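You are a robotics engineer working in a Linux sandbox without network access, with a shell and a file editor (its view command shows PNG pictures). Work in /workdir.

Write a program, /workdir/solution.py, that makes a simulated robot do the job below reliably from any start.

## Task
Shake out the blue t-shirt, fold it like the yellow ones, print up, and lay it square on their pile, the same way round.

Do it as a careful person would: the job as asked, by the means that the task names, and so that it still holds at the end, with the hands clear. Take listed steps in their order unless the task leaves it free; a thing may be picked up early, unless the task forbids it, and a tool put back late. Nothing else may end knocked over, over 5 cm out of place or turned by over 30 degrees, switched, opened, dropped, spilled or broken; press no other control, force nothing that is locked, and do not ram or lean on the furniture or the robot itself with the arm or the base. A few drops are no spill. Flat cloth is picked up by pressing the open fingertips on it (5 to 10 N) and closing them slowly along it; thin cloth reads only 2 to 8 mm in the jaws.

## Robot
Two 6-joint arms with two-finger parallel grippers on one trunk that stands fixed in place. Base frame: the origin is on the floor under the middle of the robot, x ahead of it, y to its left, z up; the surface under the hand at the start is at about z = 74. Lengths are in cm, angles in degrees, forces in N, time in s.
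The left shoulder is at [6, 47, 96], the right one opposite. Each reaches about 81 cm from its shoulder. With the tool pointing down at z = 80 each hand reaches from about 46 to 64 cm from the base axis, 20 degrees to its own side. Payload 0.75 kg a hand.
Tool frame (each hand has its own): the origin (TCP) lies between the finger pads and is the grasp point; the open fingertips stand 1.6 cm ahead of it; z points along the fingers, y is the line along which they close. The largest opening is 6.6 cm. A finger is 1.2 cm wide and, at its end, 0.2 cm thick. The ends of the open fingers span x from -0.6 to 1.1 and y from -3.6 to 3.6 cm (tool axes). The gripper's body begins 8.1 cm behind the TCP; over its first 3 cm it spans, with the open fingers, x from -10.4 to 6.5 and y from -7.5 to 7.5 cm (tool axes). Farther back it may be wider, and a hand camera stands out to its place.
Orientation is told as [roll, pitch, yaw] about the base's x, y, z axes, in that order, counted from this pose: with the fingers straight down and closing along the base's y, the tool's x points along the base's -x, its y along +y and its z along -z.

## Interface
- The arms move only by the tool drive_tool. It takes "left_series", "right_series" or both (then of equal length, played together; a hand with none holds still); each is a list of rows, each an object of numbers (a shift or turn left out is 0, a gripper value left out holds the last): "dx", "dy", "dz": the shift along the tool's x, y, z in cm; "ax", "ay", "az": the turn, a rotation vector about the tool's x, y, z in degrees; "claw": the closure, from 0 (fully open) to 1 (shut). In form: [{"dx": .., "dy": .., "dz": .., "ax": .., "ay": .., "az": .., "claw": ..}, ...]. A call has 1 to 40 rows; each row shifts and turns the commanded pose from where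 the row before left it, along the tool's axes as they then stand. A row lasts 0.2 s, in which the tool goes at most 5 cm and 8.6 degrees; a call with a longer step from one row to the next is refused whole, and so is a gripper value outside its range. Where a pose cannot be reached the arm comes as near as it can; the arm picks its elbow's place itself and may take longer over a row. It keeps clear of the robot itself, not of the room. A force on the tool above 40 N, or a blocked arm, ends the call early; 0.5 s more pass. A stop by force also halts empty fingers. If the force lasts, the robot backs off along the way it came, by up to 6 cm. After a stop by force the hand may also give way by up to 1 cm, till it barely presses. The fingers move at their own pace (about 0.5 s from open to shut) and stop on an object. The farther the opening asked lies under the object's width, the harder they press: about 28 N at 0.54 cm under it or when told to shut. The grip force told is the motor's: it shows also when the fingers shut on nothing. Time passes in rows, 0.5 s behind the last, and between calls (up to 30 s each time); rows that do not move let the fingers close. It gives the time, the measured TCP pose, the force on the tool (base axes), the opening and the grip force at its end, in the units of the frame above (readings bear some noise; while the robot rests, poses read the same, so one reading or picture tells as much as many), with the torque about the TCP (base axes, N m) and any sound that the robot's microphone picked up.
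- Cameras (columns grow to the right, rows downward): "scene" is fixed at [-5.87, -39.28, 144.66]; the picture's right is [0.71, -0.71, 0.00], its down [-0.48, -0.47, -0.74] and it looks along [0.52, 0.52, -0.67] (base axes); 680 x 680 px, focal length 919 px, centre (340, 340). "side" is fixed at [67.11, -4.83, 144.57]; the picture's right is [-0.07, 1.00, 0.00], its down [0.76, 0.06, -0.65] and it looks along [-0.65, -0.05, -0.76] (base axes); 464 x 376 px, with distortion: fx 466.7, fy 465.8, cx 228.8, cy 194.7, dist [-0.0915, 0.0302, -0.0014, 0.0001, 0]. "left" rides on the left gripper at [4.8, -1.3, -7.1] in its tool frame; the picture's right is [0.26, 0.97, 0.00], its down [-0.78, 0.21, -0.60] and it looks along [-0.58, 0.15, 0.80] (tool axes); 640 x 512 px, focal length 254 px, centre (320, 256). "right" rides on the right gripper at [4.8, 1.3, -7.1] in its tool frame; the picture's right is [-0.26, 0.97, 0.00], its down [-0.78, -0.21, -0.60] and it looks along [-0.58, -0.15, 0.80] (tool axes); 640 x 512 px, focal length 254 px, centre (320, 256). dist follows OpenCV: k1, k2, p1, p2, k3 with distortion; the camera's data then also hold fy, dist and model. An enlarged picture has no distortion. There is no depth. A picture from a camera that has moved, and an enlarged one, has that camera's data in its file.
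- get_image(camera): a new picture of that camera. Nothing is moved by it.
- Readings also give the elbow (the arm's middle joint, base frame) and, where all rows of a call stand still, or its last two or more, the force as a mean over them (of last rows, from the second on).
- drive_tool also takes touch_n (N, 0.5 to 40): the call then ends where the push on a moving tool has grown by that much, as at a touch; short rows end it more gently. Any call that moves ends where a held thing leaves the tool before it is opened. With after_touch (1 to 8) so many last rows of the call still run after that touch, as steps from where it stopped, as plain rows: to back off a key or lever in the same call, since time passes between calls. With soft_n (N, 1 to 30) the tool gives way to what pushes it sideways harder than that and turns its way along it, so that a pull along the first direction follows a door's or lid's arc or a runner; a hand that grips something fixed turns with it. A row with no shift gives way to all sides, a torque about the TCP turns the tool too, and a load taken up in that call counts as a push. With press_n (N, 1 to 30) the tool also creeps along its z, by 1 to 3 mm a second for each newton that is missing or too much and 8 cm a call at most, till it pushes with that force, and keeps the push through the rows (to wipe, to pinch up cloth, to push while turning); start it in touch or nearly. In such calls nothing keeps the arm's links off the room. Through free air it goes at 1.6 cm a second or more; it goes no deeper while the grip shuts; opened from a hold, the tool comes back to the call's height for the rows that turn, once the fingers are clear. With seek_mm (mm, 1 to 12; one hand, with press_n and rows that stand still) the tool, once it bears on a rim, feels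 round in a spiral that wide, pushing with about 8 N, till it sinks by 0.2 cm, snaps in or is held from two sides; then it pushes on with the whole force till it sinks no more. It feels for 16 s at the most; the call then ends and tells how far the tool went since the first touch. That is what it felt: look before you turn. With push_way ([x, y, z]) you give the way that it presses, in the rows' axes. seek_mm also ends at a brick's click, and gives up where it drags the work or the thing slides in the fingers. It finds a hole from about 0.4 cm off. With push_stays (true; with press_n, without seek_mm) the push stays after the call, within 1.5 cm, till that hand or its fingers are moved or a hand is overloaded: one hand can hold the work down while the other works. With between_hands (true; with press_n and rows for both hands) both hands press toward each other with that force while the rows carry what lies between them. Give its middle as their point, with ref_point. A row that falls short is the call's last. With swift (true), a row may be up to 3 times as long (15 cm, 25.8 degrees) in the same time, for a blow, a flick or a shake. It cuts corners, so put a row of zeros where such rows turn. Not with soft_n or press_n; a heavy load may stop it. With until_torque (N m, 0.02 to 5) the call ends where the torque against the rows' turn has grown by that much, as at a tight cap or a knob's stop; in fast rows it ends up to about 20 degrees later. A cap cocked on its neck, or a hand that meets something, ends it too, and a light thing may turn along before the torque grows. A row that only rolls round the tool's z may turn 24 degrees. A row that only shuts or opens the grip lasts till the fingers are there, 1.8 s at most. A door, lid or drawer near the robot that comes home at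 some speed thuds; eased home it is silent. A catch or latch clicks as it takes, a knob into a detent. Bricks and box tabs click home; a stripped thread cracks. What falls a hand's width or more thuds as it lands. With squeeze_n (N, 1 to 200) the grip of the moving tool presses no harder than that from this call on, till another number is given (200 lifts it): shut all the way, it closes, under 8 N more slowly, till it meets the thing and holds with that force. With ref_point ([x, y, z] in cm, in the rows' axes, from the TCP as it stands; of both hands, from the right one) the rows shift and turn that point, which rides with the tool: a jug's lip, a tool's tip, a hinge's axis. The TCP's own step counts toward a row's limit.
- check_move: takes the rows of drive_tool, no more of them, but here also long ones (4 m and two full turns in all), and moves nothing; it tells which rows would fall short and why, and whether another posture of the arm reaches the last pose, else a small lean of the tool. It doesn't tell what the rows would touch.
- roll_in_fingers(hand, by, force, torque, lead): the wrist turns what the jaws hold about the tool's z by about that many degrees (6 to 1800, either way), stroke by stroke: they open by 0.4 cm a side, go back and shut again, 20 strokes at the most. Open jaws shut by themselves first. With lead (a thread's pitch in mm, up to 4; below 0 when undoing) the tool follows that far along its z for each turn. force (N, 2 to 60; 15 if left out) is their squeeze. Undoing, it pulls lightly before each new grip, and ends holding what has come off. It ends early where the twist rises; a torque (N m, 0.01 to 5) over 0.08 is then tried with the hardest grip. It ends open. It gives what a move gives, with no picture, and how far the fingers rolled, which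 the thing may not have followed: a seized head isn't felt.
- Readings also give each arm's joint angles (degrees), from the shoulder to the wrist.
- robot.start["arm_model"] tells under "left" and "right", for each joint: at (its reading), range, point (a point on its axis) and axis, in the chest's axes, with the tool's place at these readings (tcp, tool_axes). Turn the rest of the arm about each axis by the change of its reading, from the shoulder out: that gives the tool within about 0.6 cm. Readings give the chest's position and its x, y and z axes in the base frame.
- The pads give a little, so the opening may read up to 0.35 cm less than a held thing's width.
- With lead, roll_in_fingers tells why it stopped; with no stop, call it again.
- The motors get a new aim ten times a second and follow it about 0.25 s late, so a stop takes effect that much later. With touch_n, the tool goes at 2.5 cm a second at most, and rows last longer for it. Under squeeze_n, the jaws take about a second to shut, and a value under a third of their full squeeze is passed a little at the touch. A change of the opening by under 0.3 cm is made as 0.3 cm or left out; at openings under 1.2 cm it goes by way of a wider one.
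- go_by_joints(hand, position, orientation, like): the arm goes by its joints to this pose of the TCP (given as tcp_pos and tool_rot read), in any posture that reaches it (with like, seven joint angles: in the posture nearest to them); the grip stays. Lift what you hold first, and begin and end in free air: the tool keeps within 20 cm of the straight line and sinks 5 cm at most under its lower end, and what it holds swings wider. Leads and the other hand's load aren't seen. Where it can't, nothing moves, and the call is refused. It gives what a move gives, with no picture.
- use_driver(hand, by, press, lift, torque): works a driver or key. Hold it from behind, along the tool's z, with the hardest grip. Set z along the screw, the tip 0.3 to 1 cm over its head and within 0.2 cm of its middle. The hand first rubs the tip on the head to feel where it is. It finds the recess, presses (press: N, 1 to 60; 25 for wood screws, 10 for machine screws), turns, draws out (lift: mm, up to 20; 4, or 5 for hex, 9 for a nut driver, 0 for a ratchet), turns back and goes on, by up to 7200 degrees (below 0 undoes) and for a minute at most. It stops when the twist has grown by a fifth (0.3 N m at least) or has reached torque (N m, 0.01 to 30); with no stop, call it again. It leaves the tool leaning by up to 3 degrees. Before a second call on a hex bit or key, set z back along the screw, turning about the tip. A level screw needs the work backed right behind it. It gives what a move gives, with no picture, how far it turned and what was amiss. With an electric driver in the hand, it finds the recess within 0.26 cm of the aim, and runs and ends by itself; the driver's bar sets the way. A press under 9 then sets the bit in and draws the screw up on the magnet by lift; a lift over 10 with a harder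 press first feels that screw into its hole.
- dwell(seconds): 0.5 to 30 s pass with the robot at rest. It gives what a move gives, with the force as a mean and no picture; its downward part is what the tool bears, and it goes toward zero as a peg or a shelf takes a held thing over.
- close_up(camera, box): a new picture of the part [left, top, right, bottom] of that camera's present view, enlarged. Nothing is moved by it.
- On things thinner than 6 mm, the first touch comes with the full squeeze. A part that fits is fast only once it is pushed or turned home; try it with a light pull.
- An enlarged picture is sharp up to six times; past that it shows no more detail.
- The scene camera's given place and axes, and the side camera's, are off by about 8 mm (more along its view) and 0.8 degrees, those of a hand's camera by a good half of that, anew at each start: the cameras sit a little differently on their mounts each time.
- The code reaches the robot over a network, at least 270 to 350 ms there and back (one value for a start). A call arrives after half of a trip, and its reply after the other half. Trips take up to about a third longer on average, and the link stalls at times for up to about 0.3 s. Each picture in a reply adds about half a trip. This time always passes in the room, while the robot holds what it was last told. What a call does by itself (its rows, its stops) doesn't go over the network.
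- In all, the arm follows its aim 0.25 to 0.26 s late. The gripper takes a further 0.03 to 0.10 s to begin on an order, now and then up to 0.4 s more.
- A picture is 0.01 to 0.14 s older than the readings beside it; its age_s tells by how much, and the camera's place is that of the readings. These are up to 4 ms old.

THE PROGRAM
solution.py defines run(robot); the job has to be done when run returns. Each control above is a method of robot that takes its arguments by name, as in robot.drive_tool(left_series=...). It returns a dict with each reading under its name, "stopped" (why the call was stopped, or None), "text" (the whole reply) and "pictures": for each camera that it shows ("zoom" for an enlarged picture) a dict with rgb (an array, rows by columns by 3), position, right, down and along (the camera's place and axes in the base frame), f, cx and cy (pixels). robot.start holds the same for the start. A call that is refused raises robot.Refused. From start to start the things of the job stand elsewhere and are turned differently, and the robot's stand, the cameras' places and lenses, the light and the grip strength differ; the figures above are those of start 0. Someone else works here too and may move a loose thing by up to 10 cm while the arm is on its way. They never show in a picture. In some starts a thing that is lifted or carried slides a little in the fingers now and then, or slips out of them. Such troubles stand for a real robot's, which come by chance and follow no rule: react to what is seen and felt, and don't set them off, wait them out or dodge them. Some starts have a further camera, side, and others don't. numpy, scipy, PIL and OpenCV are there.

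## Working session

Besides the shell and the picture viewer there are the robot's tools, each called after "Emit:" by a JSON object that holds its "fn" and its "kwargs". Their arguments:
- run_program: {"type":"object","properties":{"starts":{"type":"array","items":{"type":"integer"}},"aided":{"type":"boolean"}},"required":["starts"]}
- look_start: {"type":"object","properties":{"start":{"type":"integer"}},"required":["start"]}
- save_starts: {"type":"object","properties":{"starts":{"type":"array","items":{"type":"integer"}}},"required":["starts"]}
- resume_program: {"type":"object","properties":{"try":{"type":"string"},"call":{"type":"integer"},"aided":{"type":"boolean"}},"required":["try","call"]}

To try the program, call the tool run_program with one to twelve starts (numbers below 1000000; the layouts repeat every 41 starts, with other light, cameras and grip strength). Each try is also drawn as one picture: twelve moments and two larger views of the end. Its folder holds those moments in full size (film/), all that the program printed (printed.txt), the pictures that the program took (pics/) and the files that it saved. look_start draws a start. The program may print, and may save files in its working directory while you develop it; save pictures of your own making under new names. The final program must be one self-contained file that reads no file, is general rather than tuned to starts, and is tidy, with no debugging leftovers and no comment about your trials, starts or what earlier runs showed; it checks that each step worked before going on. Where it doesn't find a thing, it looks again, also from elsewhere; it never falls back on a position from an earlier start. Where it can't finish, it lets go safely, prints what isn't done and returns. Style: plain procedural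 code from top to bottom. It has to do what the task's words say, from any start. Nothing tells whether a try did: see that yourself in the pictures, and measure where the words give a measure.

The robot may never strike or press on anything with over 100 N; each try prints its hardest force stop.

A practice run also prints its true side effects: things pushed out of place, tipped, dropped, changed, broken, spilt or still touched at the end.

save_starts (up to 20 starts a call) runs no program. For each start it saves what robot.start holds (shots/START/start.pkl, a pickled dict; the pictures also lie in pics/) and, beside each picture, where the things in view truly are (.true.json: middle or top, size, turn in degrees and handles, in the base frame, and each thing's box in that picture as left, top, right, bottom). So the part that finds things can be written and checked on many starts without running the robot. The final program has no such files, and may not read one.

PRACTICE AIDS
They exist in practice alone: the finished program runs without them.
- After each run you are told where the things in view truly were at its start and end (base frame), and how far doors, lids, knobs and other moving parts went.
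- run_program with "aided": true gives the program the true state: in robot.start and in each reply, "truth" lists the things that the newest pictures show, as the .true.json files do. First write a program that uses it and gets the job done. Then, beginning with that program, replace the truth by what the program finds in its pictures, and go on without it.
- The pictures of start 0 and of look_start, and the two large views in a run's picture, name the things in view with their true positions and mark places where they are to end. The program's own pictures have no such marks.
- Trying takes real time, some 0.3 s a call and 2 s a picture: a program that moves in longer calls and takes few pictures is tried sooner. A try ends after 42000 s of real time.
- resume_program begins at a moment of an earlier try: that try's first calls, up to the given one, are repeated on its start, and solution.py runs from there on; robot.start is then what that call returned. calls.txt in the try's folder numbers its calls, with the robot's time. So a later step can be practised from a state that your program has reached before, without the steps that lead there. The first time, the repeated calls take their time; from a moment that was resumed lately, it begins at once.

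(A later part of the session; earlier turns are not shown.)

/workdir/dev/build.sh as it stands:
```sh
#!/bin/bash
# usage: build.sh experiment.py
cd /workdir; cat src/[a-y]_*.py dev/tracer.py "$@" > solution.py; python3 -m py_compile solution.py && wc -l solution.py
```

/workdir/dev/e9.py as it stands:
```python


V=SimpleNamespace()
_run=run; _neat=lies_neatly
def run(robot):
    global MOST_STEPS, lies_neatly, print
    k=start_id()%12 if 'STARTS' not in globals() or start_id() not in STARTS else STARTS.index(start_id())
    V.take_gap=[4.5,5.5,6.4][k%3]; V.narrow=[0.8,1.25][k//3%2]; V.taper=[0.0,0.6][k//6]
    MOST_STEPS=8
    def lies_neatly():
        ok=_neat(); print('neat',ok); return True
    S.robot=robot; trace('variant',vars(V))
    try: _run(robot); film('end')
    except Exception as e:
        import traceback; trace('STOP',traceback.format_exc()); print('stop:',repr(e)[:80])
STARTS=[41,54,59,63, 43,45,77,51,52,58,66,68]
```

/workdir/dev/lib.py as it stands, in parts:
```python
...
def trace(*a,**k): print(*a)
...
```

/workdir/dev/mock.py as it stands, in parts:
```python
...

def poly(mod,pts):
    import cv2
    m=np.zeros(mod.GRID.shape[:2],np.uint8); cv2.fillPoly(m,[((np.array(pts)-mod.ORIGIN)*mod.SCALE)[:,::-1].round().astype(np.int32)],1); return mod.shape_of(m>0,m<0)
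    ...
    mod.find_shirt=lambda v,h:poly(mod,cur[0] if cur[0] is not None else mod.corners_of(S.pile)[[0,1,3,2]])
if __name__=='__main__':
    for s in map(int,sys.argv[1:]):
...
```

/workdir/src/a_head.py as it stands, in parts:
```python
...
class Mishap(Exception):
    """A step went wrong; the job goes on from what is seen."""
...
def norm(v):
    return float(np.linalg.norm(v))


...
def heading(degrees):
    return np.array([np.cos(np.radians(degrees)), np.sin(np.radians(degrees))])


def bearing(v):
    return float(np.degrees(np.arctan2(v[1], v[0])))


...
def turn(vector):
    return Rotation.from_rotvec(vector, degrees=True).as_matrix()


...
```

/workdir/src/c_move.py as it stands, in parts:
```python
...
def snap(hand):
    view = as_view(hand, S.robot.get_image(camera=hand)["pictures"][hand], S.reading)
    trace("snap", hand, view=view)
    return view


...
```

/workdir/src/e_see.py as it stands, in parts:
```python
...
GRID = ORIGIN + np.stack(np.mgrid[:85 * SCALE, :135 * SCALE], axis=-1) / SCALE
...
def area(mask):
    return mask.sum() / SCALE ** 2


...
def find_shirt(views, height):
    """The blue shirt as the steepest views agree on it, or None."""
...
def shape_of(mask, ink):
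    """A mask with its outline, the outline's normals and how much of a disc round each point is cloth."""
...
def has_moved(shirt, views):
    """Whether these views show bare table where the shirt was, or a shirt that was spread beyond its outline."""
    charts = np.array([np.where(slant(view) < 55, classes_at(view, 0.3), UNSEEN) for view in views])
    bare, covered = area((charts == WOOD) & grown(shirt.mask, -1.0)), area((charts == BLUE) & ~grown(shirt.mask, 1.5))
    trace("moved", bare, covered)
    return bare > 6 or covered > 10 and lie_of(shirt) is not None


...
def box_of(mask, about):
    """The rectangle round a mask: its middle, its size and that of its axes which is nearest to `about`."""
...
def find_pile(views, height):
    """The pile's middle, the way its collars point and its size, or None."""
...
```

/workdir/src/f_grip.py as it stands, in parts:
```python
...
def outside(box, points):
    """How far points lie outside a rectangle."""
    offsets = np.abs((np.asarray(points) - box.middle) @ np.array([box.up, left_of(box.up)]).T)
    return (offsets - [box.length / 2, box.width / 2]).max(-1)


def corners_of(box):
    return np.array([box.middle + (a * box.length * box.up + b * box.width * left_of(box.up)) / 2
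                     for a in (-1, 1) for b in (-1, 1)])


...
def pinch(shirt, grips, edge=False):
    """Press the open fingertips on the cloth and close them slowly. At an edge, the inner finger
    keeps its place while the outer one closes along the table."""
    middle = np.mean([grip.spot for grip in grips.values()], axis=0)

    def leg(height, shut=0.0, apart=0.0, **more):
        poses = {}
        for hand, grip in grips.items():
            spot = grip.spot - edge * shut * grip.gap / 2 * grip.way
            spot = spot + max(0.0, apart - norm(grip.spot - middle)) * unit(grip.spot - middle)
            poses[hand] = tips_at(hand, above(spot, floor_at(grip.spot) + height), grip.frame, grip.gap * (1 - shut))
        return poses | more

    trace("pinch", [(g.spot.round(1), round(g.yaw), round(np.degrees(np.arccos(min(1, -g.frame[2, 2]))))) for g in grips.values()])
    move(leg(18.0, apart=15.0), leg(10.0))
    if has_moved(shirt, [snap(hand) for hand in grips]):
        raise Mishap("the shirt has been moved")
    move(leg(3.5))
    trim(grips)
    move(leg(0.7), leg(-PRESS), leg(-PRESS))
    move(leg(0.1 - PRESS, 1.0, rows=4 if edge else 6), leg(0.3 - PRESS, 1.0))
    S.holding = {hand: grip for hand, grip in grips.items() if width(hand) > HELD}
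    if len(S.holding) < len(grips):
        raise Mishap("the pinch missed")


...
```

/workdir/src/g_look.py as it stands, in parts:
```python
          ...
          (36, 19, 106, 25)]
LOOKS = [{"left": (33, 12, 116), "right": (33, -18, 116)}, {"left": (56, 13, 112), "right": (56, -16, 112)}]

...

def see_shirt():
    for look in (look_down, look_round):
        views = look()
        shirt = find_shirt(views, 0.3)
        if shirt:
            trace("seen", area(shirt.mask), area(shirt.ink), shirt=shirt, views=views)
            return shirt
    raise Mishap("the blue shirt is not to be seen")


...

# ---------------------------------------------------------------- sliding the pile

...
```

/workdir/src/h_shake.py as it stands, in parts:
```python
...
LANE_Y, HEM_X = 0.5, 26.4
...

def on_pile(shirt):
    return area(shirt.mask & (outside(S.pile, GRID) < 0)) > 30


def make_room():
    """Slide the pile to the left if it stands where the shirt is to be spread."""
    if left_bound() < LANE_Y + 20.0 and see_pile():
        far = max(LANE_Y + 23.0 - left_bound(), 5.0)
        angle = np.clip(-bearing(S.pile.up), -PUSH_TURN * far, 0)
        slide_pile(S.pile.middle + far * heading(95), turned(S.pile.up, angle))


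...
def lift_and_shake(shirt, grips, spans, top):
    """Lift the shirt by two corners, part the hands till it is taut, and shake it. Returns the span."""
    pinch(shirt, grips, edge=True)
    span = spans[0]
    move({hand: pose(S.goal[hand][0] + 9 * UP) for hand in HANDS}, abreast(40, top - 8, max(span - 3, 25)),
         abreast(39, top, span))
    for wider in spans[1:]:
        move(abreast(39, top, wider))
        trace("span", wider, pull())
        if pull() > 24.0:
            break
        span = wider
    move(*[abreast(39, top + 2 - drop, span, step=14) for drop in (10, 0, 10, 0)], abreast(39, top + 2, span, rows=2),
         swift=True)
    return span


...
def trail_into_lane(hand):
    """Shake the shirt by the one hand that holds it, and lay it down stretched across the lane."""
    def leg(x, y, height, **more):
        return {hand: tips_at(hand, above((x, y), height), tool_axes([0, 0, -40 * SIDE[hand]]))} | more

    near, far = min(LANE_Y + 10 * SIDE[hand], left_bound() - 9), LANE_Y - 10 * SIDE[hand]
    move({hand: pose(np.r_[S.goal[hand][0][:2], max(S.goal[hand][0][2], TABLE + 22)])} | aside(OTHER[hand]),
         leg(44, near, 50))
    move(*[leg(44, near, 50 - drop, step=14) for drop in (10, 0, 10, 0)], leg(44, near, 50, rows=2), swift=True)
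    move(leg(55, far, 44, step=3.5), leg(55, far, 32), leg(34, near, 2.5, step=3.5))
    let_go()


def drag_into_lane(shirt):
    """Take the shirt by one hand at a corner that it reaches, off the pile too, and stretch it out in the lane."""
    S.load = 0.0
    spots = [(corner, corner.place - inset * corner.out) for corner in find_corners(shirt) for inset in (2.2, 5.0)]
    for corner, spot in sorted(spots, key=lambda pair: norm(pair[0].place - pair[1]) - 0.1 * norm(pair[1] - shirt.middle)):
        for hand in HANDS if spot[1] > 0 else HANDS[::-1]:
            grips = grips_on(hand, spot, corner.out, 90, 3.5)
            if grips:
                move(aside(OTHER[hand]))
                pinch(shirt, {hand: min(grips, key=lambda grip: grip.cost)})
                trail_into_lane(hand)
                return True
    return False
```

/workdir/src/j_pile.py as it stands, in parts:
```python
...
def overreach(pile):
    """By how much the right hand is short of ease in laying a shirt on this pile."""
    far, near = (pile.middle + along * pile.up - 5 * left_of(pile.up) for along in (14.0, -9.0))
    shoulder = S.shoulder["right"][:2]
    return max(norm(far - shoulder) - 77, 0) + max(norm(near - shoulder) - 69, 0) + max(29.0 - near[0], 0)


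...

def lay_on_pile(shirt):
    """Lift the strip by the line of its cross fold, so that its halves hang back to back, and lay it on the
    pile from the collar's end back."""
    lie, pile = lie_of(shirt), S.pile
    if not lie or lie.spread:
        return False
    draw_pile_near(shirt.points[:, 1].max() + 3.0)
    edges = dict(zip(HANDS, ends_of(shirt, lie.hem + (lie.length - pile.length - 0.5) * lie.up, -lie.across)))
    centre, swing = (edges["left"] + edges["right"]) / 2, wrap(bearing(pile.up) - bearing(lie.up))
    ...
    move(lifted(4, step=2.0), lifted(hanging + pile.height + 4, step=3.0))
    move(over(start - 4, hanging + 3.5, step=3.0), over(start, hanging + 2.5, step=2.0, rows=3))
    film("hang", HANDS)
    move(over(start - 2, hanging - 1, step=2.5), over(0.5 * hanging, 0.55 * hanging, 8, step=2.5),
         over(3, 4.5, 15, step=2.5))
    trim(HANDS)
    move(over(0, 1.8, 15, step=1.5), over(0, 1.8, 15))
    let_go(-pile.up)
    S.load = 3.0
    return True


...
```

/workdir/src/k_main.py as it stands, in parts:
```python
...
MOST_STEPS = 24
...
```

```bash
cd /workdir; cat > dev/ed.py <<'E'
def sub(p,a,b,n=1):
    p='/workdir/'+p; s=open(p).read(); assert s.count(a)>=1,(p,a); open(p,'w').write(s.replace(a,b) if n==0 else s.replace(a,b,n))
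def cut(p,a,b,new):
    p='/workdir/'+p; s=open(p).read(); i=s.index(a); j=s.index(b,i) if b else len(s); open(p,'w').write(s[:i]+new+s[j:])
E
cd dev; python3 - <<'E'
from ed import *
p='src/g_look.py'
cut(p,'def see_shirt','# ---------------------------------------------------------------- sliding','''def share_on_pile(shirt):
    return area(shirt.mask & (outside(S.pile, GRID) < 0)) / area(shirt.mask)


def see_shirt():
    for look in (look_down, look_round):
        views = look()
        shirt = find_shirt(views, 0.3)
        if shirt and share_on_pile(shirt) > 0.5:
            shirt = find_shirt(views, S.pile.height + 1.0)
        if shirt:
            S.load = LOAD * (share_on_pile(shirt) > 0.05)
            trace("seen", area(shirt.mask), area(shirt.ink), shirt=shirt, views=views)
            return shirt
    raise Mishap("the blue shirt is not to be seen")


def see_pile():
    """Bring the pile's place up to date by the shirt on top of it. Returns whether that was seen."""
    for look in (look_at_pile, look_down):
        views = look()
        blue = S.load and find_shirt(views, S.pile.height + 1.0)
        for top in (blue and box_of(blue.mask, S.pile.up), find_pile(views, S.pile.height)):
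            if top and max(abs(top.length - S.pile.length), abs(top.width - S.pile.width)) < 3.0:
                S.pile.middle, S.pile.up = top.middle, top.up
                trace("pile", top.middle, bearing(top.up), top.length, top.width)
                return True
    return False


''')
sub(p,'LOOKS = [','LOAD = 3.0\nLOOKS = [')
sub('src/j_pile.py','S.load = 3.0','S.load = LOAD')
p='src/h_shake.py'
cut(p,'def on_pile','def make_room','')
sub(p,'on_pile(shirt)','S.load',0)
sub(p,'    S.load = 0.0\n','')
sub(p,'    span = spans[0]\n','    span, S.print_up = spans[0], False\n')
sub(p,'    near, far = min(LANE_Y','    S.print_up = False\n    near, far = min(LANE_Y')
sub('src/f_grip.py','if has_moved(shirt, [snap(hand) for hand in grips]):','if len(grips) == 2 and has_moved(shirt, [snap(hand) for hand in grips]):')
cut('dev/mock.py','def poly','if __name__','''def poly(mod,pts,ink=None):
    import cv2
    m=np.zeros(mod.GRID.shape[:2],np.uint8); cv2.fillPoly(m,[((np.array(pts)-mod.ORIGIN)*mod.SCALE)[:,::-1].round().astype(np.int32)],1)
    return mod.shape_of(m>0,m<0 if ink is None else np.linalg.norm(mod.GRID-ink,axis=2)<5)
def stub(mod,st):
    S=mod.S; th={t['name']+('U' if t.get('foot_top_z',[0,0])[1]>77 else ''):t for t in st['truth']}
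    p=th.get('folded yellow t-shirtU') or dict(centre=[45.5,38.2],yaw=-85); up=mod.heading(p['yaw']+90); c=np.array(p['centre'][:2])
    mod.calibrate=lambda v:setattr(S,'fingers',{}) or True
    mod.pile_height=lambda v:4.0
    mod.find_pile=lambda v,h:mod.SimpleNamespace(middle=S.pile.middle if S.pile else c,up=S.pile.up if S.pile else up,height=4.0,length=22.2,width=18.6)
    n=th['checked napkin']; ne=max(q[1] for q in n['corners']+n['own_corners'])
    mod.find_clutter=lambda v:(mod.GRID[...,1]<ne)&(mod.GRID[...,1]>-56)&(abs(mod.GRID[...,0]-n['centre'][0])<5)
    mod.show=lambda *a,**k:np.zeros((4,4,3),np.uint8); mod.has_moved=lambda *a:False
    own=np.array(th['blue t-shirt']['own_corners'])[:,:2]; Q=mod.turn(mod.UP*(mod.bearing(own[3]-own[2])-mod.bearing([-4.1,20.1])))[:2,:2]
    heap=[own[2]+Q@(np.array(q)-[38.1,-20.7]) for q in [(38.3,-23),(46.2,-19),(44,-11),(43,-2),(36,-0.5),(33.2,1.9),(29,-1.6),(27.5,-8),(32,-19),(36,-18)]]
    half=[(0,16.1),(25.5,16.1),(25.5,19.8),(31,20),(38.3,13),(43.5,5),(42,0)]; full=half+[(u,-v) for u,v in half[-2::-1]]; m=mod.LANE_Y
    s1=[(92-x,y) for x,y in [(62,m+16),(39,m+16),(36,m+20),(33,m+19),(28,m+20),(34,m+10),(36,m),(34,m-10),(28,m-21),(38,m-16),(62,m-16)]]
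    flat=[(24.7+u,m+v) for u,v in full]
    ST={'heap':lambda:(heap,None),'s1':lambda:(s1,(53,m)),'flat':lambda:(flat,(50.1,m)),'down':lambda:(flat,None),
        'far':lambda:([(62-u*.85,m+v) for u,v in full],(40,m)),'fardown':lambda:([(62-u*.85,m+v) for u,v in full],None),
        'side':lambda:([(44+v,3-u*.75) for u,v in full],None),'rope':lambda:([(33,9),(36,11),(50,2),(59,-8),(54,-15),(46,-9)],None),
        'half':lambda:([(24.7+u,m-2.5+max(v,-7.3)) for u,v in full],(50.1,m-2.5)),'strip':lambda:([(24.7+u,m-1.7+np.clip(v,-8.4,8.4)) for u,v in full],(50.1,m-1.7)),
        'top':lambda:(mod.corners_of(S.pile)[[0,1,3,2]],S.pile.middle-5.5*S.pile.up),'wide':lambda:(S.pile.middle+(mod.corners_of(S.pile)[[0,1,3,2]]-S.pile.middle)*1.17,S.pile.middle-5.5*S.pile.up)}
    seq=os.environ.get('SEQ','heap s1 flat half strip top').split()
    mod.find_shirt=lambda v,h:poly(mod,*ST[seq[0]]())
    lg=mod.let_go
    def let_go(*a):
        if len(seq)>1 and sys._getframe(1).f_code.co_name!='clear_hands': seq.pop(0)
        lg(*a)
    mod.let_go=let_go
''')
E
cd ..; bash dev/build.sh dev/e9.py; cd dev; time python3 mock.py 0 13 18 22 2 4 36 10 11 17 25 27 2>&1 | grep -v "^neat True\|^The blue"
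```

```text
1347 solution.py
   0 239 ('NEAR', 'pinch', 4) ('NEAR', 'lift_and_shake', 4) ('TOUCH', 'let_go', 'right')
   13 238 ('NEAR', 'pinch', 4) ('NEAR', 'lift_and_shake', 4) ('TOUCH', 'let_go', 'right')
   18 240 ('NEAR', 'pinch', 4) ('NEAR', 'lift_and_shake', 4)
   22 240 ('NEAR', 'pinch', 4) ('NEAR', 'lift_and_shake', 4) ('TOUCH', 'let_go', 'right')
   2 258 ('NEAR', 'pinch', 4) ('NEAR', 'lift_and_shake', 4) ('TOUCH', 'let_go', 'right')
   4 260 ('NEAR', 'pinch', 4) ('NEAR', 'lift_and_shake', 4) ('TOUCH', 'let_go', 'right')
   36 290 ('NEAR', 'pinch', 4) ('NEAR', 'lift_and_shake', 4) ('TOUCH', 'let_go', 'right')
   10 259 ('NEAR', 'pinch', 4) ('NEAR', 'lift_and_shake', 4) ('TOUCH', 'let_go', 'right')
   11 258 ('NEAR', 'pinch', 4) ('NEAR', 'lift_and_shake', 4)
   17 259 ('NEAR', 'pinch', 4) ('NEAR', 'lift_and_shake', 4)
   25 280 ('NEAR', 'pinch', 4) ('NEAR', 'lift_and_shake', 4)
   27 258 ('NEAR', 'pinch', 4) ('NEAR', 'lift_and_shake', 4) ('TOUCH', 'let_go', 'right')
real	1m11.050s
user	1m10.107s
sys	0m0.941s
```

```bash
cd /workdir/dev; for s in 0 36 25 18; do echo == $s; grep -E "^(pinch|push|reach|lay|fold|MISHAP|top )" /tmp/mock_start$s/trace.txt | cut -c1-150; done; WHERE=1 python3 mock.py 0 2>&1 | tail -1
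```

```text
== 0
pinch [(array([33.2,  1. ]), 0, 0), (array([ 38.7, -22.1]), -18, 0)]
pinch [(array([30.7, 15.7]), 227, 0), (array([ 30.7, -14.9]), -45, 0)]
pinch [(array([26.3, -6.8]), 0, 0), (array([64.3, -6.8]), 20, 39)]
fold 11.70 2.70
pinch [(array([63.3,  6.9]), -10, 39), (array([26.3,  6.9]), 0, 0)]
fold 13.20 -0.30
push [ -7.18 -15.41] -18.00 -30.00 7.81 -76.00 [ 0.08 -0.33 -0.94]
reach 0.21 10.74 10.20
pinch [(array([45.4,  3.4]), 90, 21), (array([45.4, -5.8]), 90, 39)]
lay 21.20 23.20 -4.00
top [-0.01 -0.04] 0.00 22.56 18.89 0.99 [-5.48  0.04]
push [ 7.18 15.41] 18.00 -30.00 2.93 86.00 [ 0.02  0.34 -0.94]
== 36
push [-1.11 12.74] -33.24 -13.38 8.21 125.00 [-0.08  0.11 -0.99]
pinch [(array([34.1,  2.4]), 1, 0), (array([ 38.9, -20.7]), -20, 0)]
pinch [(array([30.7, 15.7]), 227, 0), (array([ 30.7, -14.9]), -45, 0)]
pinch [(array([26.3, -6.8]), 0, 0), (array([64.3, -6.8]), 20, 39)]
fold 11.70 2.70
pinch [(array([63.3,  6.9]), -10, 39), (array([26.3,  6.9]), 0, 0)]
fold 13.20 -0.30
push [ -5.6  -16.05] -12.00 -15.00 4.12 -88.24 [ 0.01 -0.34 -0.94]
reach 0.12 10.26 10.20
pinch [(array([45.4,  3.4]), 90, 21), (array([45.4, -5.8]), 90, 39)]
lay 21.20 23.20 -10.24
top [0.01 0.02] -1.00 22.53 19.07 0.98 [-5.51 -0.02]
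push [ 5.6  16.05] 12.00 -15.00 0.86 79.76 [ 0.06  0.34 -0.94]
push [  1.11 -12.7 ] 34.74 -12.62 -4.21 -89.74 [ 0.   -0.34 -0.94]
== 25
push [-1.33 15.15] -6.00 2.00 0.59 96.00 [ 0.  0. -1.]
pinch [(array([36.2,  0.4]), 1, 0), (array([ 42.4, -22.2]), -16, 0)]
pinch [(array([30.7, 15.7]), 227, 0), (array([ 30.7, -14.9]), -45, 0)]
pinch [(array([26.3, -6.8]), 0, 0), (array([64.3, -6.8]), 20, 39)]
fold 11.70 2.70
pinch [(array([63.3,  6.9]), -10, 39), (array([26.3,  6.9]), 0, 0)]
fold 13.20 -0.30
push [ -4.23 -13.34] -5.20 -15.00 3.35 -90.00 [ 0.   -0.34 -0.94]
reach 0.66 10.24 10.20
pinch [(array([45.4,  3.4]), 90, 21), (array([45.4, -5.8]), 90, 39)]
lay 21.20 23.20 -5.20
top [ 0.01 -0.  ] -0.50 22.51 19.03 0.99 [-5.51  0.  ]
push [ 4.23 13.34] 5.20 -15.00 1.63 84.80 [ 0.03  0.34 -0.94]
push [  1.3 -15.2] 5.50 1.64 -1.10 -89.50 [ 0.   -0.34 -0.94]
== 18
pinch [(array([32. ,  0.1]), 17, 0), (array([ 43.3, -20.8]), -4, 0)]
pinch [(array([30.7, 15.7]), 227, 0), (array([ 30.7, -14.9]), -45, 0)]
pinch [(array([26.3, -7.4]), 0, 0), (array([64. , -6.2]), 20, 39)]
fold 11.70 2.70
pinch [(array([63.7,  6.4]), -20, 39), (array([26.3,  7.5]), 0, 0)]
fold 12.20 0.70
push [ -4.96 -17.3 ] -12.00 -15.00 4.03 -85.00 [ 0.03 -0.34 -0.94]
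reach 0.69 10.31 10.20
pinch [(array([45.4,  3.4]), 90, 21), (array([45.4, -5.8]), 90, 39)]
lay 21.20 23.20 -7.00
top [-0.04 -0.  ] 1.00 22.48 18.90 0.99 [-5.46 -0.  ]
push [ 4.96 17.3 ] 12.00 -15.00 0.95 83.00 [ 0.04  0.34 -0.94]
   0 239 ('NEAR', 'pinch', 4) ('NEAR', 'lift_and_shake', 4) ('TOUCH', 'let_go', 'right', 28.0, 16.0, 81.0) ('TOUCH', 'let_go', 'right', 27.0, 16.0, 82.0) ('TOUCH', 'let_go', 'right', 27.0, 16.0, 83.0)
```

```bash
cd /workdir/dev; python3 - <<'E'
from ed import *
sub('src/j_pile.py','max(29.0 - near[0], 0)','max(30.3 - near[0], 0)')
sub('dev/e9.py',"    MOST_STEPS=8\n","    MOST_STEPS=8 if 'mock' not in os.getcwd() else 20\n")
sub('dev/e9.py',"print('neat',ok); return True","print('neat',ok); return ok or 'mock' not in os.getcwd()")
E
bash build.sh dev/e9.py; for q in "heap down side flat half strip top" "heap far side flat half strip top" "heap fardown flat half strip top" "heap s1 flat half strip wide rope s1 flat half strip top"; do echo "$q"; SEQ="$q" python3 mock.py 0 36 2>&1 | grep -v "^neat True\|^The blue"; grep -E "^(pinch|push)" /tmp/mock_start0/trace.txt | cut -c1-100 | head -9; done
```

```text
1347 solution.py
heap down side flat half strip top
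   0 272 ('NEAR', 'pinch', 4) ('NEAR', 'lift_and_shake', 4) ('NEAR', 'look_down', 4) ('NEAR', 'lift_and_shake', 3) ('TOUCH', 'let_go', 'right')
   36 322 ('NEAR', 'pinch', 4) ('NEAR', 'lift_and_shake', 4) ('NEAR', 'look_down', 4) ('NEAR', 'lift_and_shake', 3)
pinch [(array([33.2,  1. ]), 0, 0), (array([ 38.7, -22.1]), -18, 0)]
pinch [(array([25.5, 15.9]), 224, 12), (array([ 25.5, -14.9]), -35, 6)]
pinch [(array([59.3,  2.3]), -47, 33), (array([28.7,  2.3]), 46, 0)]
pinch [(array([26.3, -6.8]), 0, 0), (array([64.3, -6.8]), 20, 39)]
pinch [(array([63.3,  6.9]), -10, 39), (array([26.3,  6.9]), 0, 0)]
push [ -7.18 -15.41] -18.00 -30.00 7.81 -76.00 [ 0.08 -0.33 -0.94]
pinch [(array([45.4,  3.4]), 90, 21), (array([45.4, -5.8]), 90, 39)]
push [ 7.18 15.41] 18.00 -30.00 2.93 86.00 [ 0.02  0.34 -0.94]
heap far side flat half strip top
   0 272 ('NEAR', 'pinch', 4) ('NEAR', 'lift_and_shake', 4) ('NEAR', 'lift_and_shake', 3) ('TOUCH', 'let_go', 'right')
   36 322 ('NEAR', 'pinch', 4) ('NEAR', 'lift_and_shake', 4) ('NEAR', 'lift_and_shake', 3)
pinch [(array([33.2,  1. ]), 0, 0), (array([ 38.7, -22.1]), -18, 0)]
pinch [(array([61.3, 15.9]), -48, 12), (array([ 61.3, -14.9]), 45, 15)]
pinch [(array([59.3,  2.3]), -47, 33), (array([28.7,  2.3]), 46, 0)]
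pinch [(array([26.3, -6.8]), 0, 0), (array([64.3, -6.8]), 20, 39)]
pinch [(array([63.3,  6.9]), -10, 39), (array([26.3,  6.9]), 0, 0)]
push [ -7.18 -15.41] -18.00 -30.00 7.81 -76.00 [ 0.08 -0.33 -0.94]
pinch [(array([45.4,  3.4]), 90, 21), (array([45.4, -5.8]), 90, 39)]
push [ 7.18 15.41] 18.00 -30.00 2.93 86.00 [ 0.02  0.34 -0.94]
heap fardown flat half strip top
   0 225 ('NEAR', 'pinch', 4) ('NEAR', 'lift_and_shake', 4) ('TOUCH', 'let_go', 'right')
   36 275 ('NEAR', 'pinch', 4) ('NEAR', 'lift_and_shake', 4)
pinch [(array([33.2,  1. ]), 0, 0), (array([ 38.7, -22.1]), -18, 0)]
pinch [(array([61.3, 15.9]), -48, 12), (array([ 61.3, -14.9]), 45, 15)]
pinch [(array([26.3, -6.8]), 0, 0), (array([64.3, -6.8]), 20, 39)]
pinch [(array([63.3,  6.9]), -10, 39), (array([26.3,  6.9]), 0, 0)]
push [ -7.18 -15.41] -18.00 -30.00 7.81 -76.00 [ 0.08 -0.33 -0.94]
pinch [(array([45.4,  3.4]), 90, 21), (array([45.4, -5.8]), 90, 39)]
push [ 7.18 15.41] 18.00 -30.00 2.93 86.00 [ 0.02  0.34 -0.94]
heap s1 flat half strip wide rope s1 flat half strip top
neat False
   0 495 ('NEAR', 'pinch', 4) ('NEAR', 'lift_and_shake', 4) ('TOUCH', 'let_go', 'right')
neat False
   36 547 ('NEAR', 'pinch', 4) ('NEAR', 'lift_and_shake', 4)
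pinch [(array([33.2,  1. ]), 0, 0), (array([ 38.7, -22.1]), -18, 0)]
pinch [(array([30.7, 15.7]), 227, 0), (array([ 30.7, -14.9]), -45, 0)]
pinch [(array([26.3, -6.8]), 0, 0), (array([64.3, -6.8]), 20, 39)]
pinch [(array([63.3,  6.9]), -10, 39), (array([26.3,  6.9]), 0, 0)]
push [ -7.18 -15.41] -18.00 -30.00 7.81 -76.00 [ 0.08 -0.33 -0.94]
pinch [(array([45.4,  3.4]), 90, 21), (array([45.4, -5.8]), 90, 39)]
pinch [(array([26.2, 12.3]), 30, 0)]
push [-1.11 12.71] 0.00 9.00 -1.47 86.00 [ 0.02  0.34 -0.94]
pinch [(array([34. ,  8.8]), 260, 0), (array([ 53.8, -14. ]), 6, 0)]
```

```bash
cd /workdir; ls; wc -l src/* dev/e9.py dev/tracer.py solution.py; cat dev/e9.py
```

```text
__pycache__
dev
old
pics
runs
shots
solution.py
src
start0
v
    84 src/a_head.py
    81 src/b_arm.py
   133 src/c_move.py
    92 src/d_cal.py
   257 src/e_see.py
   139 src/f_grip.py
   163 src/g_look.py
   136 src/h_shake.py
    34 src/i_fold.py
    86 src/j_pile.py
    75 src/k_main.py
    16 dev/e9.py
    51 dev/tracer.py
  1347 solution.py
  2694 total


V=SimpleNamespace()
_run=run; _neat=lies_neatly
def run(robot):
    global MOST_STEPS, lies_neatly, print
    k=start_id()%12 if 'STARTS' not in globals() or start_id() not in STARTS else STARTS.index(start_id())
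    V.take_gap=[4.5,5.5,6.4][k%3]; V.narrow=[0.8,1.25][k//3%2]; V.taper=[0.0,0.6][k//6]
    MOST_STEPS=8 if 'mock' not in os.getcwd() else 20
    def lies_neatly():
        ok=_neat(); print('neat',ok); return ok or 'mock' not in os.getcwd()
    S.robot=robot; trace('variant',vars(V))
    try: _run(robot); film('end')
    except Exception as e:
        import traceback; trace('STOP',traceback.format_exc()); print('stop:',repr(e)[:80])
STARTS=[41,54,59,63, 43,45,77,51,52,58,66,68]
```

```bash
cd /workdir; cat src/a_head.py src/b_arm.py src/c_move.py
```

```text
"""Shake out the blue t-shirt, fold it like the yellow ones and lay it on their pile."""
import re
from copy import copy
from types import SimpleNamespace

import cv2
import numpy as np
from scipy import ndimage
from scipy.spatial import cKDTree
from scipy.spatial.transform import Rotation

HANDS = ("left", "right")
SIDE = {"left": 1, "right": -1}
OTHER = {"left": "right", "right": "left"}
TABLE = 74.0
UP = np.array([0.0, 0.0, 1.0])
TOOL_DOWN = np.diag([-1.0, 1.0, -1.0])
TIP = 1.6
JAW = 6.6
HELD = 0.08

S = SimpleNamespace()


class GiveUp(Exception):
    """The job cannot be carried on."""


class Mishap(Exception):
    """A step went wrong; the job goes on from what is seen."""


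# ---------------------------------------------------------------- geometry

def norm(v):
    return float(np.linalg.norm(v))


def unit(v):
    return np.asarray(v, float) / max(norm(v), 1e-9)


def heading(degrees):
    return np.array([np.cos(np.radians(degrees)), np.sin(np.radians(degrees))])


def bearing(v):
    return float(np.degrees(np.arctan2(v[1], v[0])))


def wrap(degrees, period=360.0):
    return (degrees + period / 2) % period - period / 2


def left_of(v):
    return np.array([-v[1], v[0]])


def turned(v, degrees):
    return np.asarray(v) * heading(degrees)[0] + left_of(v) * heading(degrees)[1]


def above(xy, height):
    return np.array([xy[0], xy[1], TABLE + height])


def turn(vector):
    return Rotation.from_rotvec(vector, degrees=True).as_matrix()


def tilted(frame, way, degrees):
    """A tool frame whose fingers are swung from pointing down toward this level way."""
    return turn(degrees * unit(np.cross([way[0], way[1], 0], UP))) @ frame


def turn_between(a, b):
    """Rotation vector, in a's axes, that turns frame a into frame b."""
    return Rotation.from_matrix(a.T @ b).as_rotvec(degrees=True)


def tool_axes(roll_pitch_yaw):
    return Rotation.from_euler("xyz", roll_pitch_yaw, degrees=True).as_matrix() @ TOOL_DOWN


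# ---------------------------------------------------------------- arms

JOINTS = [0, 1, 3, 4, 5, 6]
ELBOW_SET = np.array([0, -11.3, 11.3, 0, 0, 0])
LIMITS = np.array([[-165, 165], [-98, 68.3], [28, 170], [-165, 165], [10, 119], [-166, 166]])


def read_arms(start):
    """Shoulder places and link lengths, from the arm model."""
    S.shoulder, S.links = {}, {}
    for hand in HANDS:
        model = start["arm_model"][hand]
        chain = np.array([model["point"][1], model["point"][3], model["point"][5], model["tcp"]])
        S.shoulder[hand] = chain[0] + start["chest position"]
        S.links[hand] = np.linalg.norm(np.diff(chain, axis=0), axis=1)


def joint_axes(hand, q):
    """Each joint's axis and a point on it, then the TCP and the tool's axes."""
    sign = -SIDE[hand]
    axes = np.array([[0, 0, sign], [0, 1, 0], [0, 1, 0], [0, 0, sign], [0, 1, 0], [0, 0, sign]], float)
    upper, fore, tool = S.links[hand]
    place, frame, ways, points = S.shoulder[hand], np.eye(3), [], []
    for axis, angle, length in zip(axes, q - ELBOW_SET, (0, upper, fore, 0, 0, tool)):
        ways.append(frame @ axis)
        points.append(place)
        frame = frame @ turn(axis * angle)
        place = place + length * frame[:, 2]
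    return np.array(ways), np.array(points), place, frame


def forward(hand, q):
    return joint_axes(hand, q)[2:]


def inverse(hand, place, frame):
    """Joint angles for a tool pose, elbow up; a wrist out of reach gives a straight arm."""
    upper, fore, tool = S.links[hand]
    wrist = place - tool * frame[:, 2] - S.shoulder[hand]
    swing = np.arctan2(wrist[1], wrist[0])
    bend = np.arccos(np.clip((wrist @ wrist - upper ** 2 - fore ** 2) / (2 * upper * fore), -1, 1))
    rise = (np.arctan2(wrist[2], np.hypot(wrist[0], wrist[1]))
            + np.arctan2(fore * np.sin(bend), upper + fore * np.cos(bend)))
    hinge = np.array([-np.sin(swing), np.cos(swing), 0])
    along = np.cos(rise - bend) * np.array([np.cos(swing), np.sin(swing), 0]) + np.sin(rise - bend) * UP
    pitch_axis = unit(np.cross(along, frame[:, 2]))
    twist = np.arctan2(np.cross(hinge, pitch_axis) @ along, hinge @ pitch_axis)
    pitch = np.arccos(np.clip(along @ frame[:, 2], -1, 1))
    roll = np.arctan2(np.cross(pitch_axis, frame[:, 1]) @ frame[:, 2], pitch_axis @ frame[:, 1])
    sign = -SIDE[hand]
    return np.degrees([sign * swing, np.pi / 2 - rise, bend, sign * twist, pitch, sign * roll]) + ELBOW_SET


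def motor_angles(hand, place, frame):
    return inverse(hand, place + S.nudge[hand], frame) - S.offset[hand][:6]


def reaches(hand, place, frame):
    q = motor_angles(hand, place, frame)
    return bool(np.all(q > LIMITS[:, 0]) and np.all(q < LIMITS[:, 1]))


def leaning(hand, place, frame, least=0.0):
    """The frame, leaned away from the shoulder by as little as it takes to reach the place."""
    for lean in np.arange(least, 100.0, 1.5):
        leaned = tilted(frame, place - S.shoulder[hand], lean)
        if reaches(hand, place, leaned):
            return leaned
    return None


def read_joints(hand, reading=None):
    """Joint angles that give exactly the pose that was read."""
    reading = reading or S.reading
    return inverse(hand, np.array(reading[hand + "_tcp_pos"]), tool_axes(reading[hand + "_tool_rot"]))


def true_pose(hand):
    return forward(hand, read_joints(hand) + S.offset[hand][:6])


# ---------------------------------------------------------------- moving

def pose(place=None, frame=None, gap=None):
    """What a hand is to reach: TCP, tool axes and opening. What is left out stays."""
    return place, frame, gap


def rows_for(legs):
    """Cut legs into steps of one row each. A leg holds a pose for one or both hands, and may
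    give the least number of rows ("rows") and the longest step ("step")."""
    now, steps = dict(S.goal), []
    for leg in legs:
        ends = {hand: tuple(old if new is None else new for old, new in zip(now[hand], leg.get(hand, pose())))
                for hand in HANDS}
        step, count = leg.get("step", 4.6), leg.get("rows", 1)
        turns = {hand: turn_between(now[hand][1], ends[hand][1]) for hand in HANDS}
        joints = {hand: [inverse(hand, *end[hand][:2]) for end in (now, ends)] for hand in HANDS}
        rolls = {hand: abs(joints[hand][1][5] - joints[hand][0][5]) for hand in HANDS}
        for hand in HANDS:
            angle = max(norm(turns[hand]), 0.8 * rolls[hand] * (rolls[hand] > 100))
            count = max(count, int(np.ceil(max(norm(ends[hand][0] - now[hand][0]) / step, angle / (1.7 * max(step, 4.6))))))
        for share in np.arange(1, count + 1) / count:
            steps.append({})
            for hand in HANDS:
                place = now[hand][0] + share * (ends[hand][0] - now[hand][0])
                frame = now[hand][1] @ turn(share * turns[hand])
                if max(norm(turns[hand]), rolls[hand]) > 100:
                    first, last = joints[hand]
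                    frame = forward(hand, first + share * (last - first))[1]
                if not reaches(hand, place, frame):
                    frame = leaning(hand, place, frame)
                    if frame is None:
                        raise Mishap("the %s hand cannot reach %s" % (hand, place.round()))
                steps[-1][hand] = (place, frame, now[hand][2] + share * (ends[hand][2] - now[hand][2]))
        now = dict(steps[-1])
    return steps


def motor_rows(steps, limit):
    """The rows that drive_tool takes, each with its goal, the command that it leads to and the steps done by then."""
    aim, rows = dict(S.aim), []
    for number, step in enumerate(steps):
        ends = {hand: forward(hand, motor_angles(hand, *step[hand][:2])) for hand in HANDS}
        parts = int(np.ceil(max(max(norm(ends[hand][0] - aim[hand][0]) / 4.98,
                                    norm(turn_between(aim[hand][1], ends[hand][1])) / 8.58, 1e-6)
                                for hand in HANDS) / limit))
        for left in range(parts, 0, -1):
            row = {}
            for hand in HANDS:
                place, frame = aim[hand]
                shift, twist = (ends[hand][0] - place) / left, turn_between(frame, ends[hand][1]) / left
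                values = [*(frame.T @ shift), *twist, np.clip(1 - step[hand][2] / JAW, 0, 1)]
                row[hand] = dict(zip(("dx", "dy", "dz", "ax", "ay", "az", "claw"), np.round(values, 5).tolist()))
                aim[hand] = (place + shift, frame @ turn(twist))
            rows.append(SimpleNamespace(values=row, goal=step, aim=dict(aim), done=number + (left == 1)))
    return rows


def move(*legs, swift=False):
    """Play the legs. Raises Mishap if an arm is stopped or a hand loses the cloth."""
    hands = [hand for hand in HANDS if any(hand in leg for leg in legs)]
    steps = rows_for(legs)
    for _ in range(8):
        rows = motor_rows(steps, 3 if swift else 1)[:40]
        series = {hand + "_series": [row.values[hand] for row in rows] for hand in hands}
        S.reading = S.robot.drive_tool(**series, swift=swift)
        stop = S.reading["stopped"] or ""
        stop_row = re.search(r"row (\d+).*left the tool", stop)
        last = rows[int(stop_row.group(1)) - 1] if stop_row else rows[-1]
        astray = not stop and any(norm(true_pose(hand)[0] - last.goal[hand][0]) > 6.0 for hand in hands)
        for hand in hands:
            S.goal[hand], S.aim[hand] = last.goal[hand], last.aim[hand]
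            S.adrift[hand] |= bool(stop or astray or "out of reach" in S.reading["text"])
            if stop or astray:
                S.goal[hand], S.aim[hand] = (*true_pose(hand), last.goal[hand][2]), forward(hand, read_joints(hand))
        trace("move", len(rows), reading=True)
        if any(width(hand) < HELD for hand in S.holding):
            raise Mishap("the cloth slipped out")
        if astray or stop and not stop_row:
            raise Mishap(stop or "an arm fell short")
        steps = steps[max(last.done - bool(stop), 0):]
        if not steps:
            return
    raise Mishap("the arms keep stopping")


def anchor(hand):
    """Go to the present goal by joints, so that the command is known exactly again."""
    S.nudge[hand], S.adrift[hand] = np.zeros(3), False
    goal = rows_for([{hand: pose()}])[-1][hand]
    aim = forward(hand, motor_angles(hand, *goal[:2]))
    angles = Rotation.from_matrix(aim[1] @ TOOL_DOWN).as_euler("xyz", degrees=True)
    S.reading = S.robot.go_by_joints(hand=hand, position=aim[0].tolist(), orientation=angles.tolist(),
                                     like=list(S.reading[hand + "_joint angles"]))
    S.goal[hand], S.aim[hand] = goal, aim
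    trace("anchor", hand, reading=True)


def trim(hands):
    """Add to the command what the soft joints have left the hands short of, sideways."""
    for hand in hands:
        short = (S.goal[hand][0] - true_pose(hand)[0]) * [1, 1, 0]
        S.nudge[hand] = np.clip(S.nudge[hand] + 0.8 * short, -1.2, 1.2)


def width(hand):
    return S.reading[hand + "_grip_width"]


def snap(hand):
    view = as_view(hand, S.robot.get_image(camera=hand)["pictures"][hand], S.reading)
    trace("snap", hand, view=view)
    return view


def wake(robot):
    S.robot, S.reading = robot, robot.start
    read_arms(robot.start)
    S.offset = {hand: np.zeros(len(OFFSET_SPREAD)) for hand in HANDS}
    S.goal = {hand: (*true_pose(hand), JAW) for hand in HANDS}
    S.aim = {hand: S.goal[hand][:2] for hand in HANDS}
    S.nudge = {hand: np.zeros(3) for hand in HANDS}
    S.adrift = {hand: True for hand in HANDS}
    S.holding, S.released, S.print_up = {}, [], False
    S.pile, S.load, S.trail = None, 0.0, []


def upright(hand, place, yaw, lean=0.0):
    """An open hand at this place, as nearly upright as it can be; yaw is told for the left hand."""
    place = np.array(place, float)
    return pose(place, leaning(hand, place, tool_axes([0, 0, yaw * SIDE[hand]]), lean), JAW)
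```

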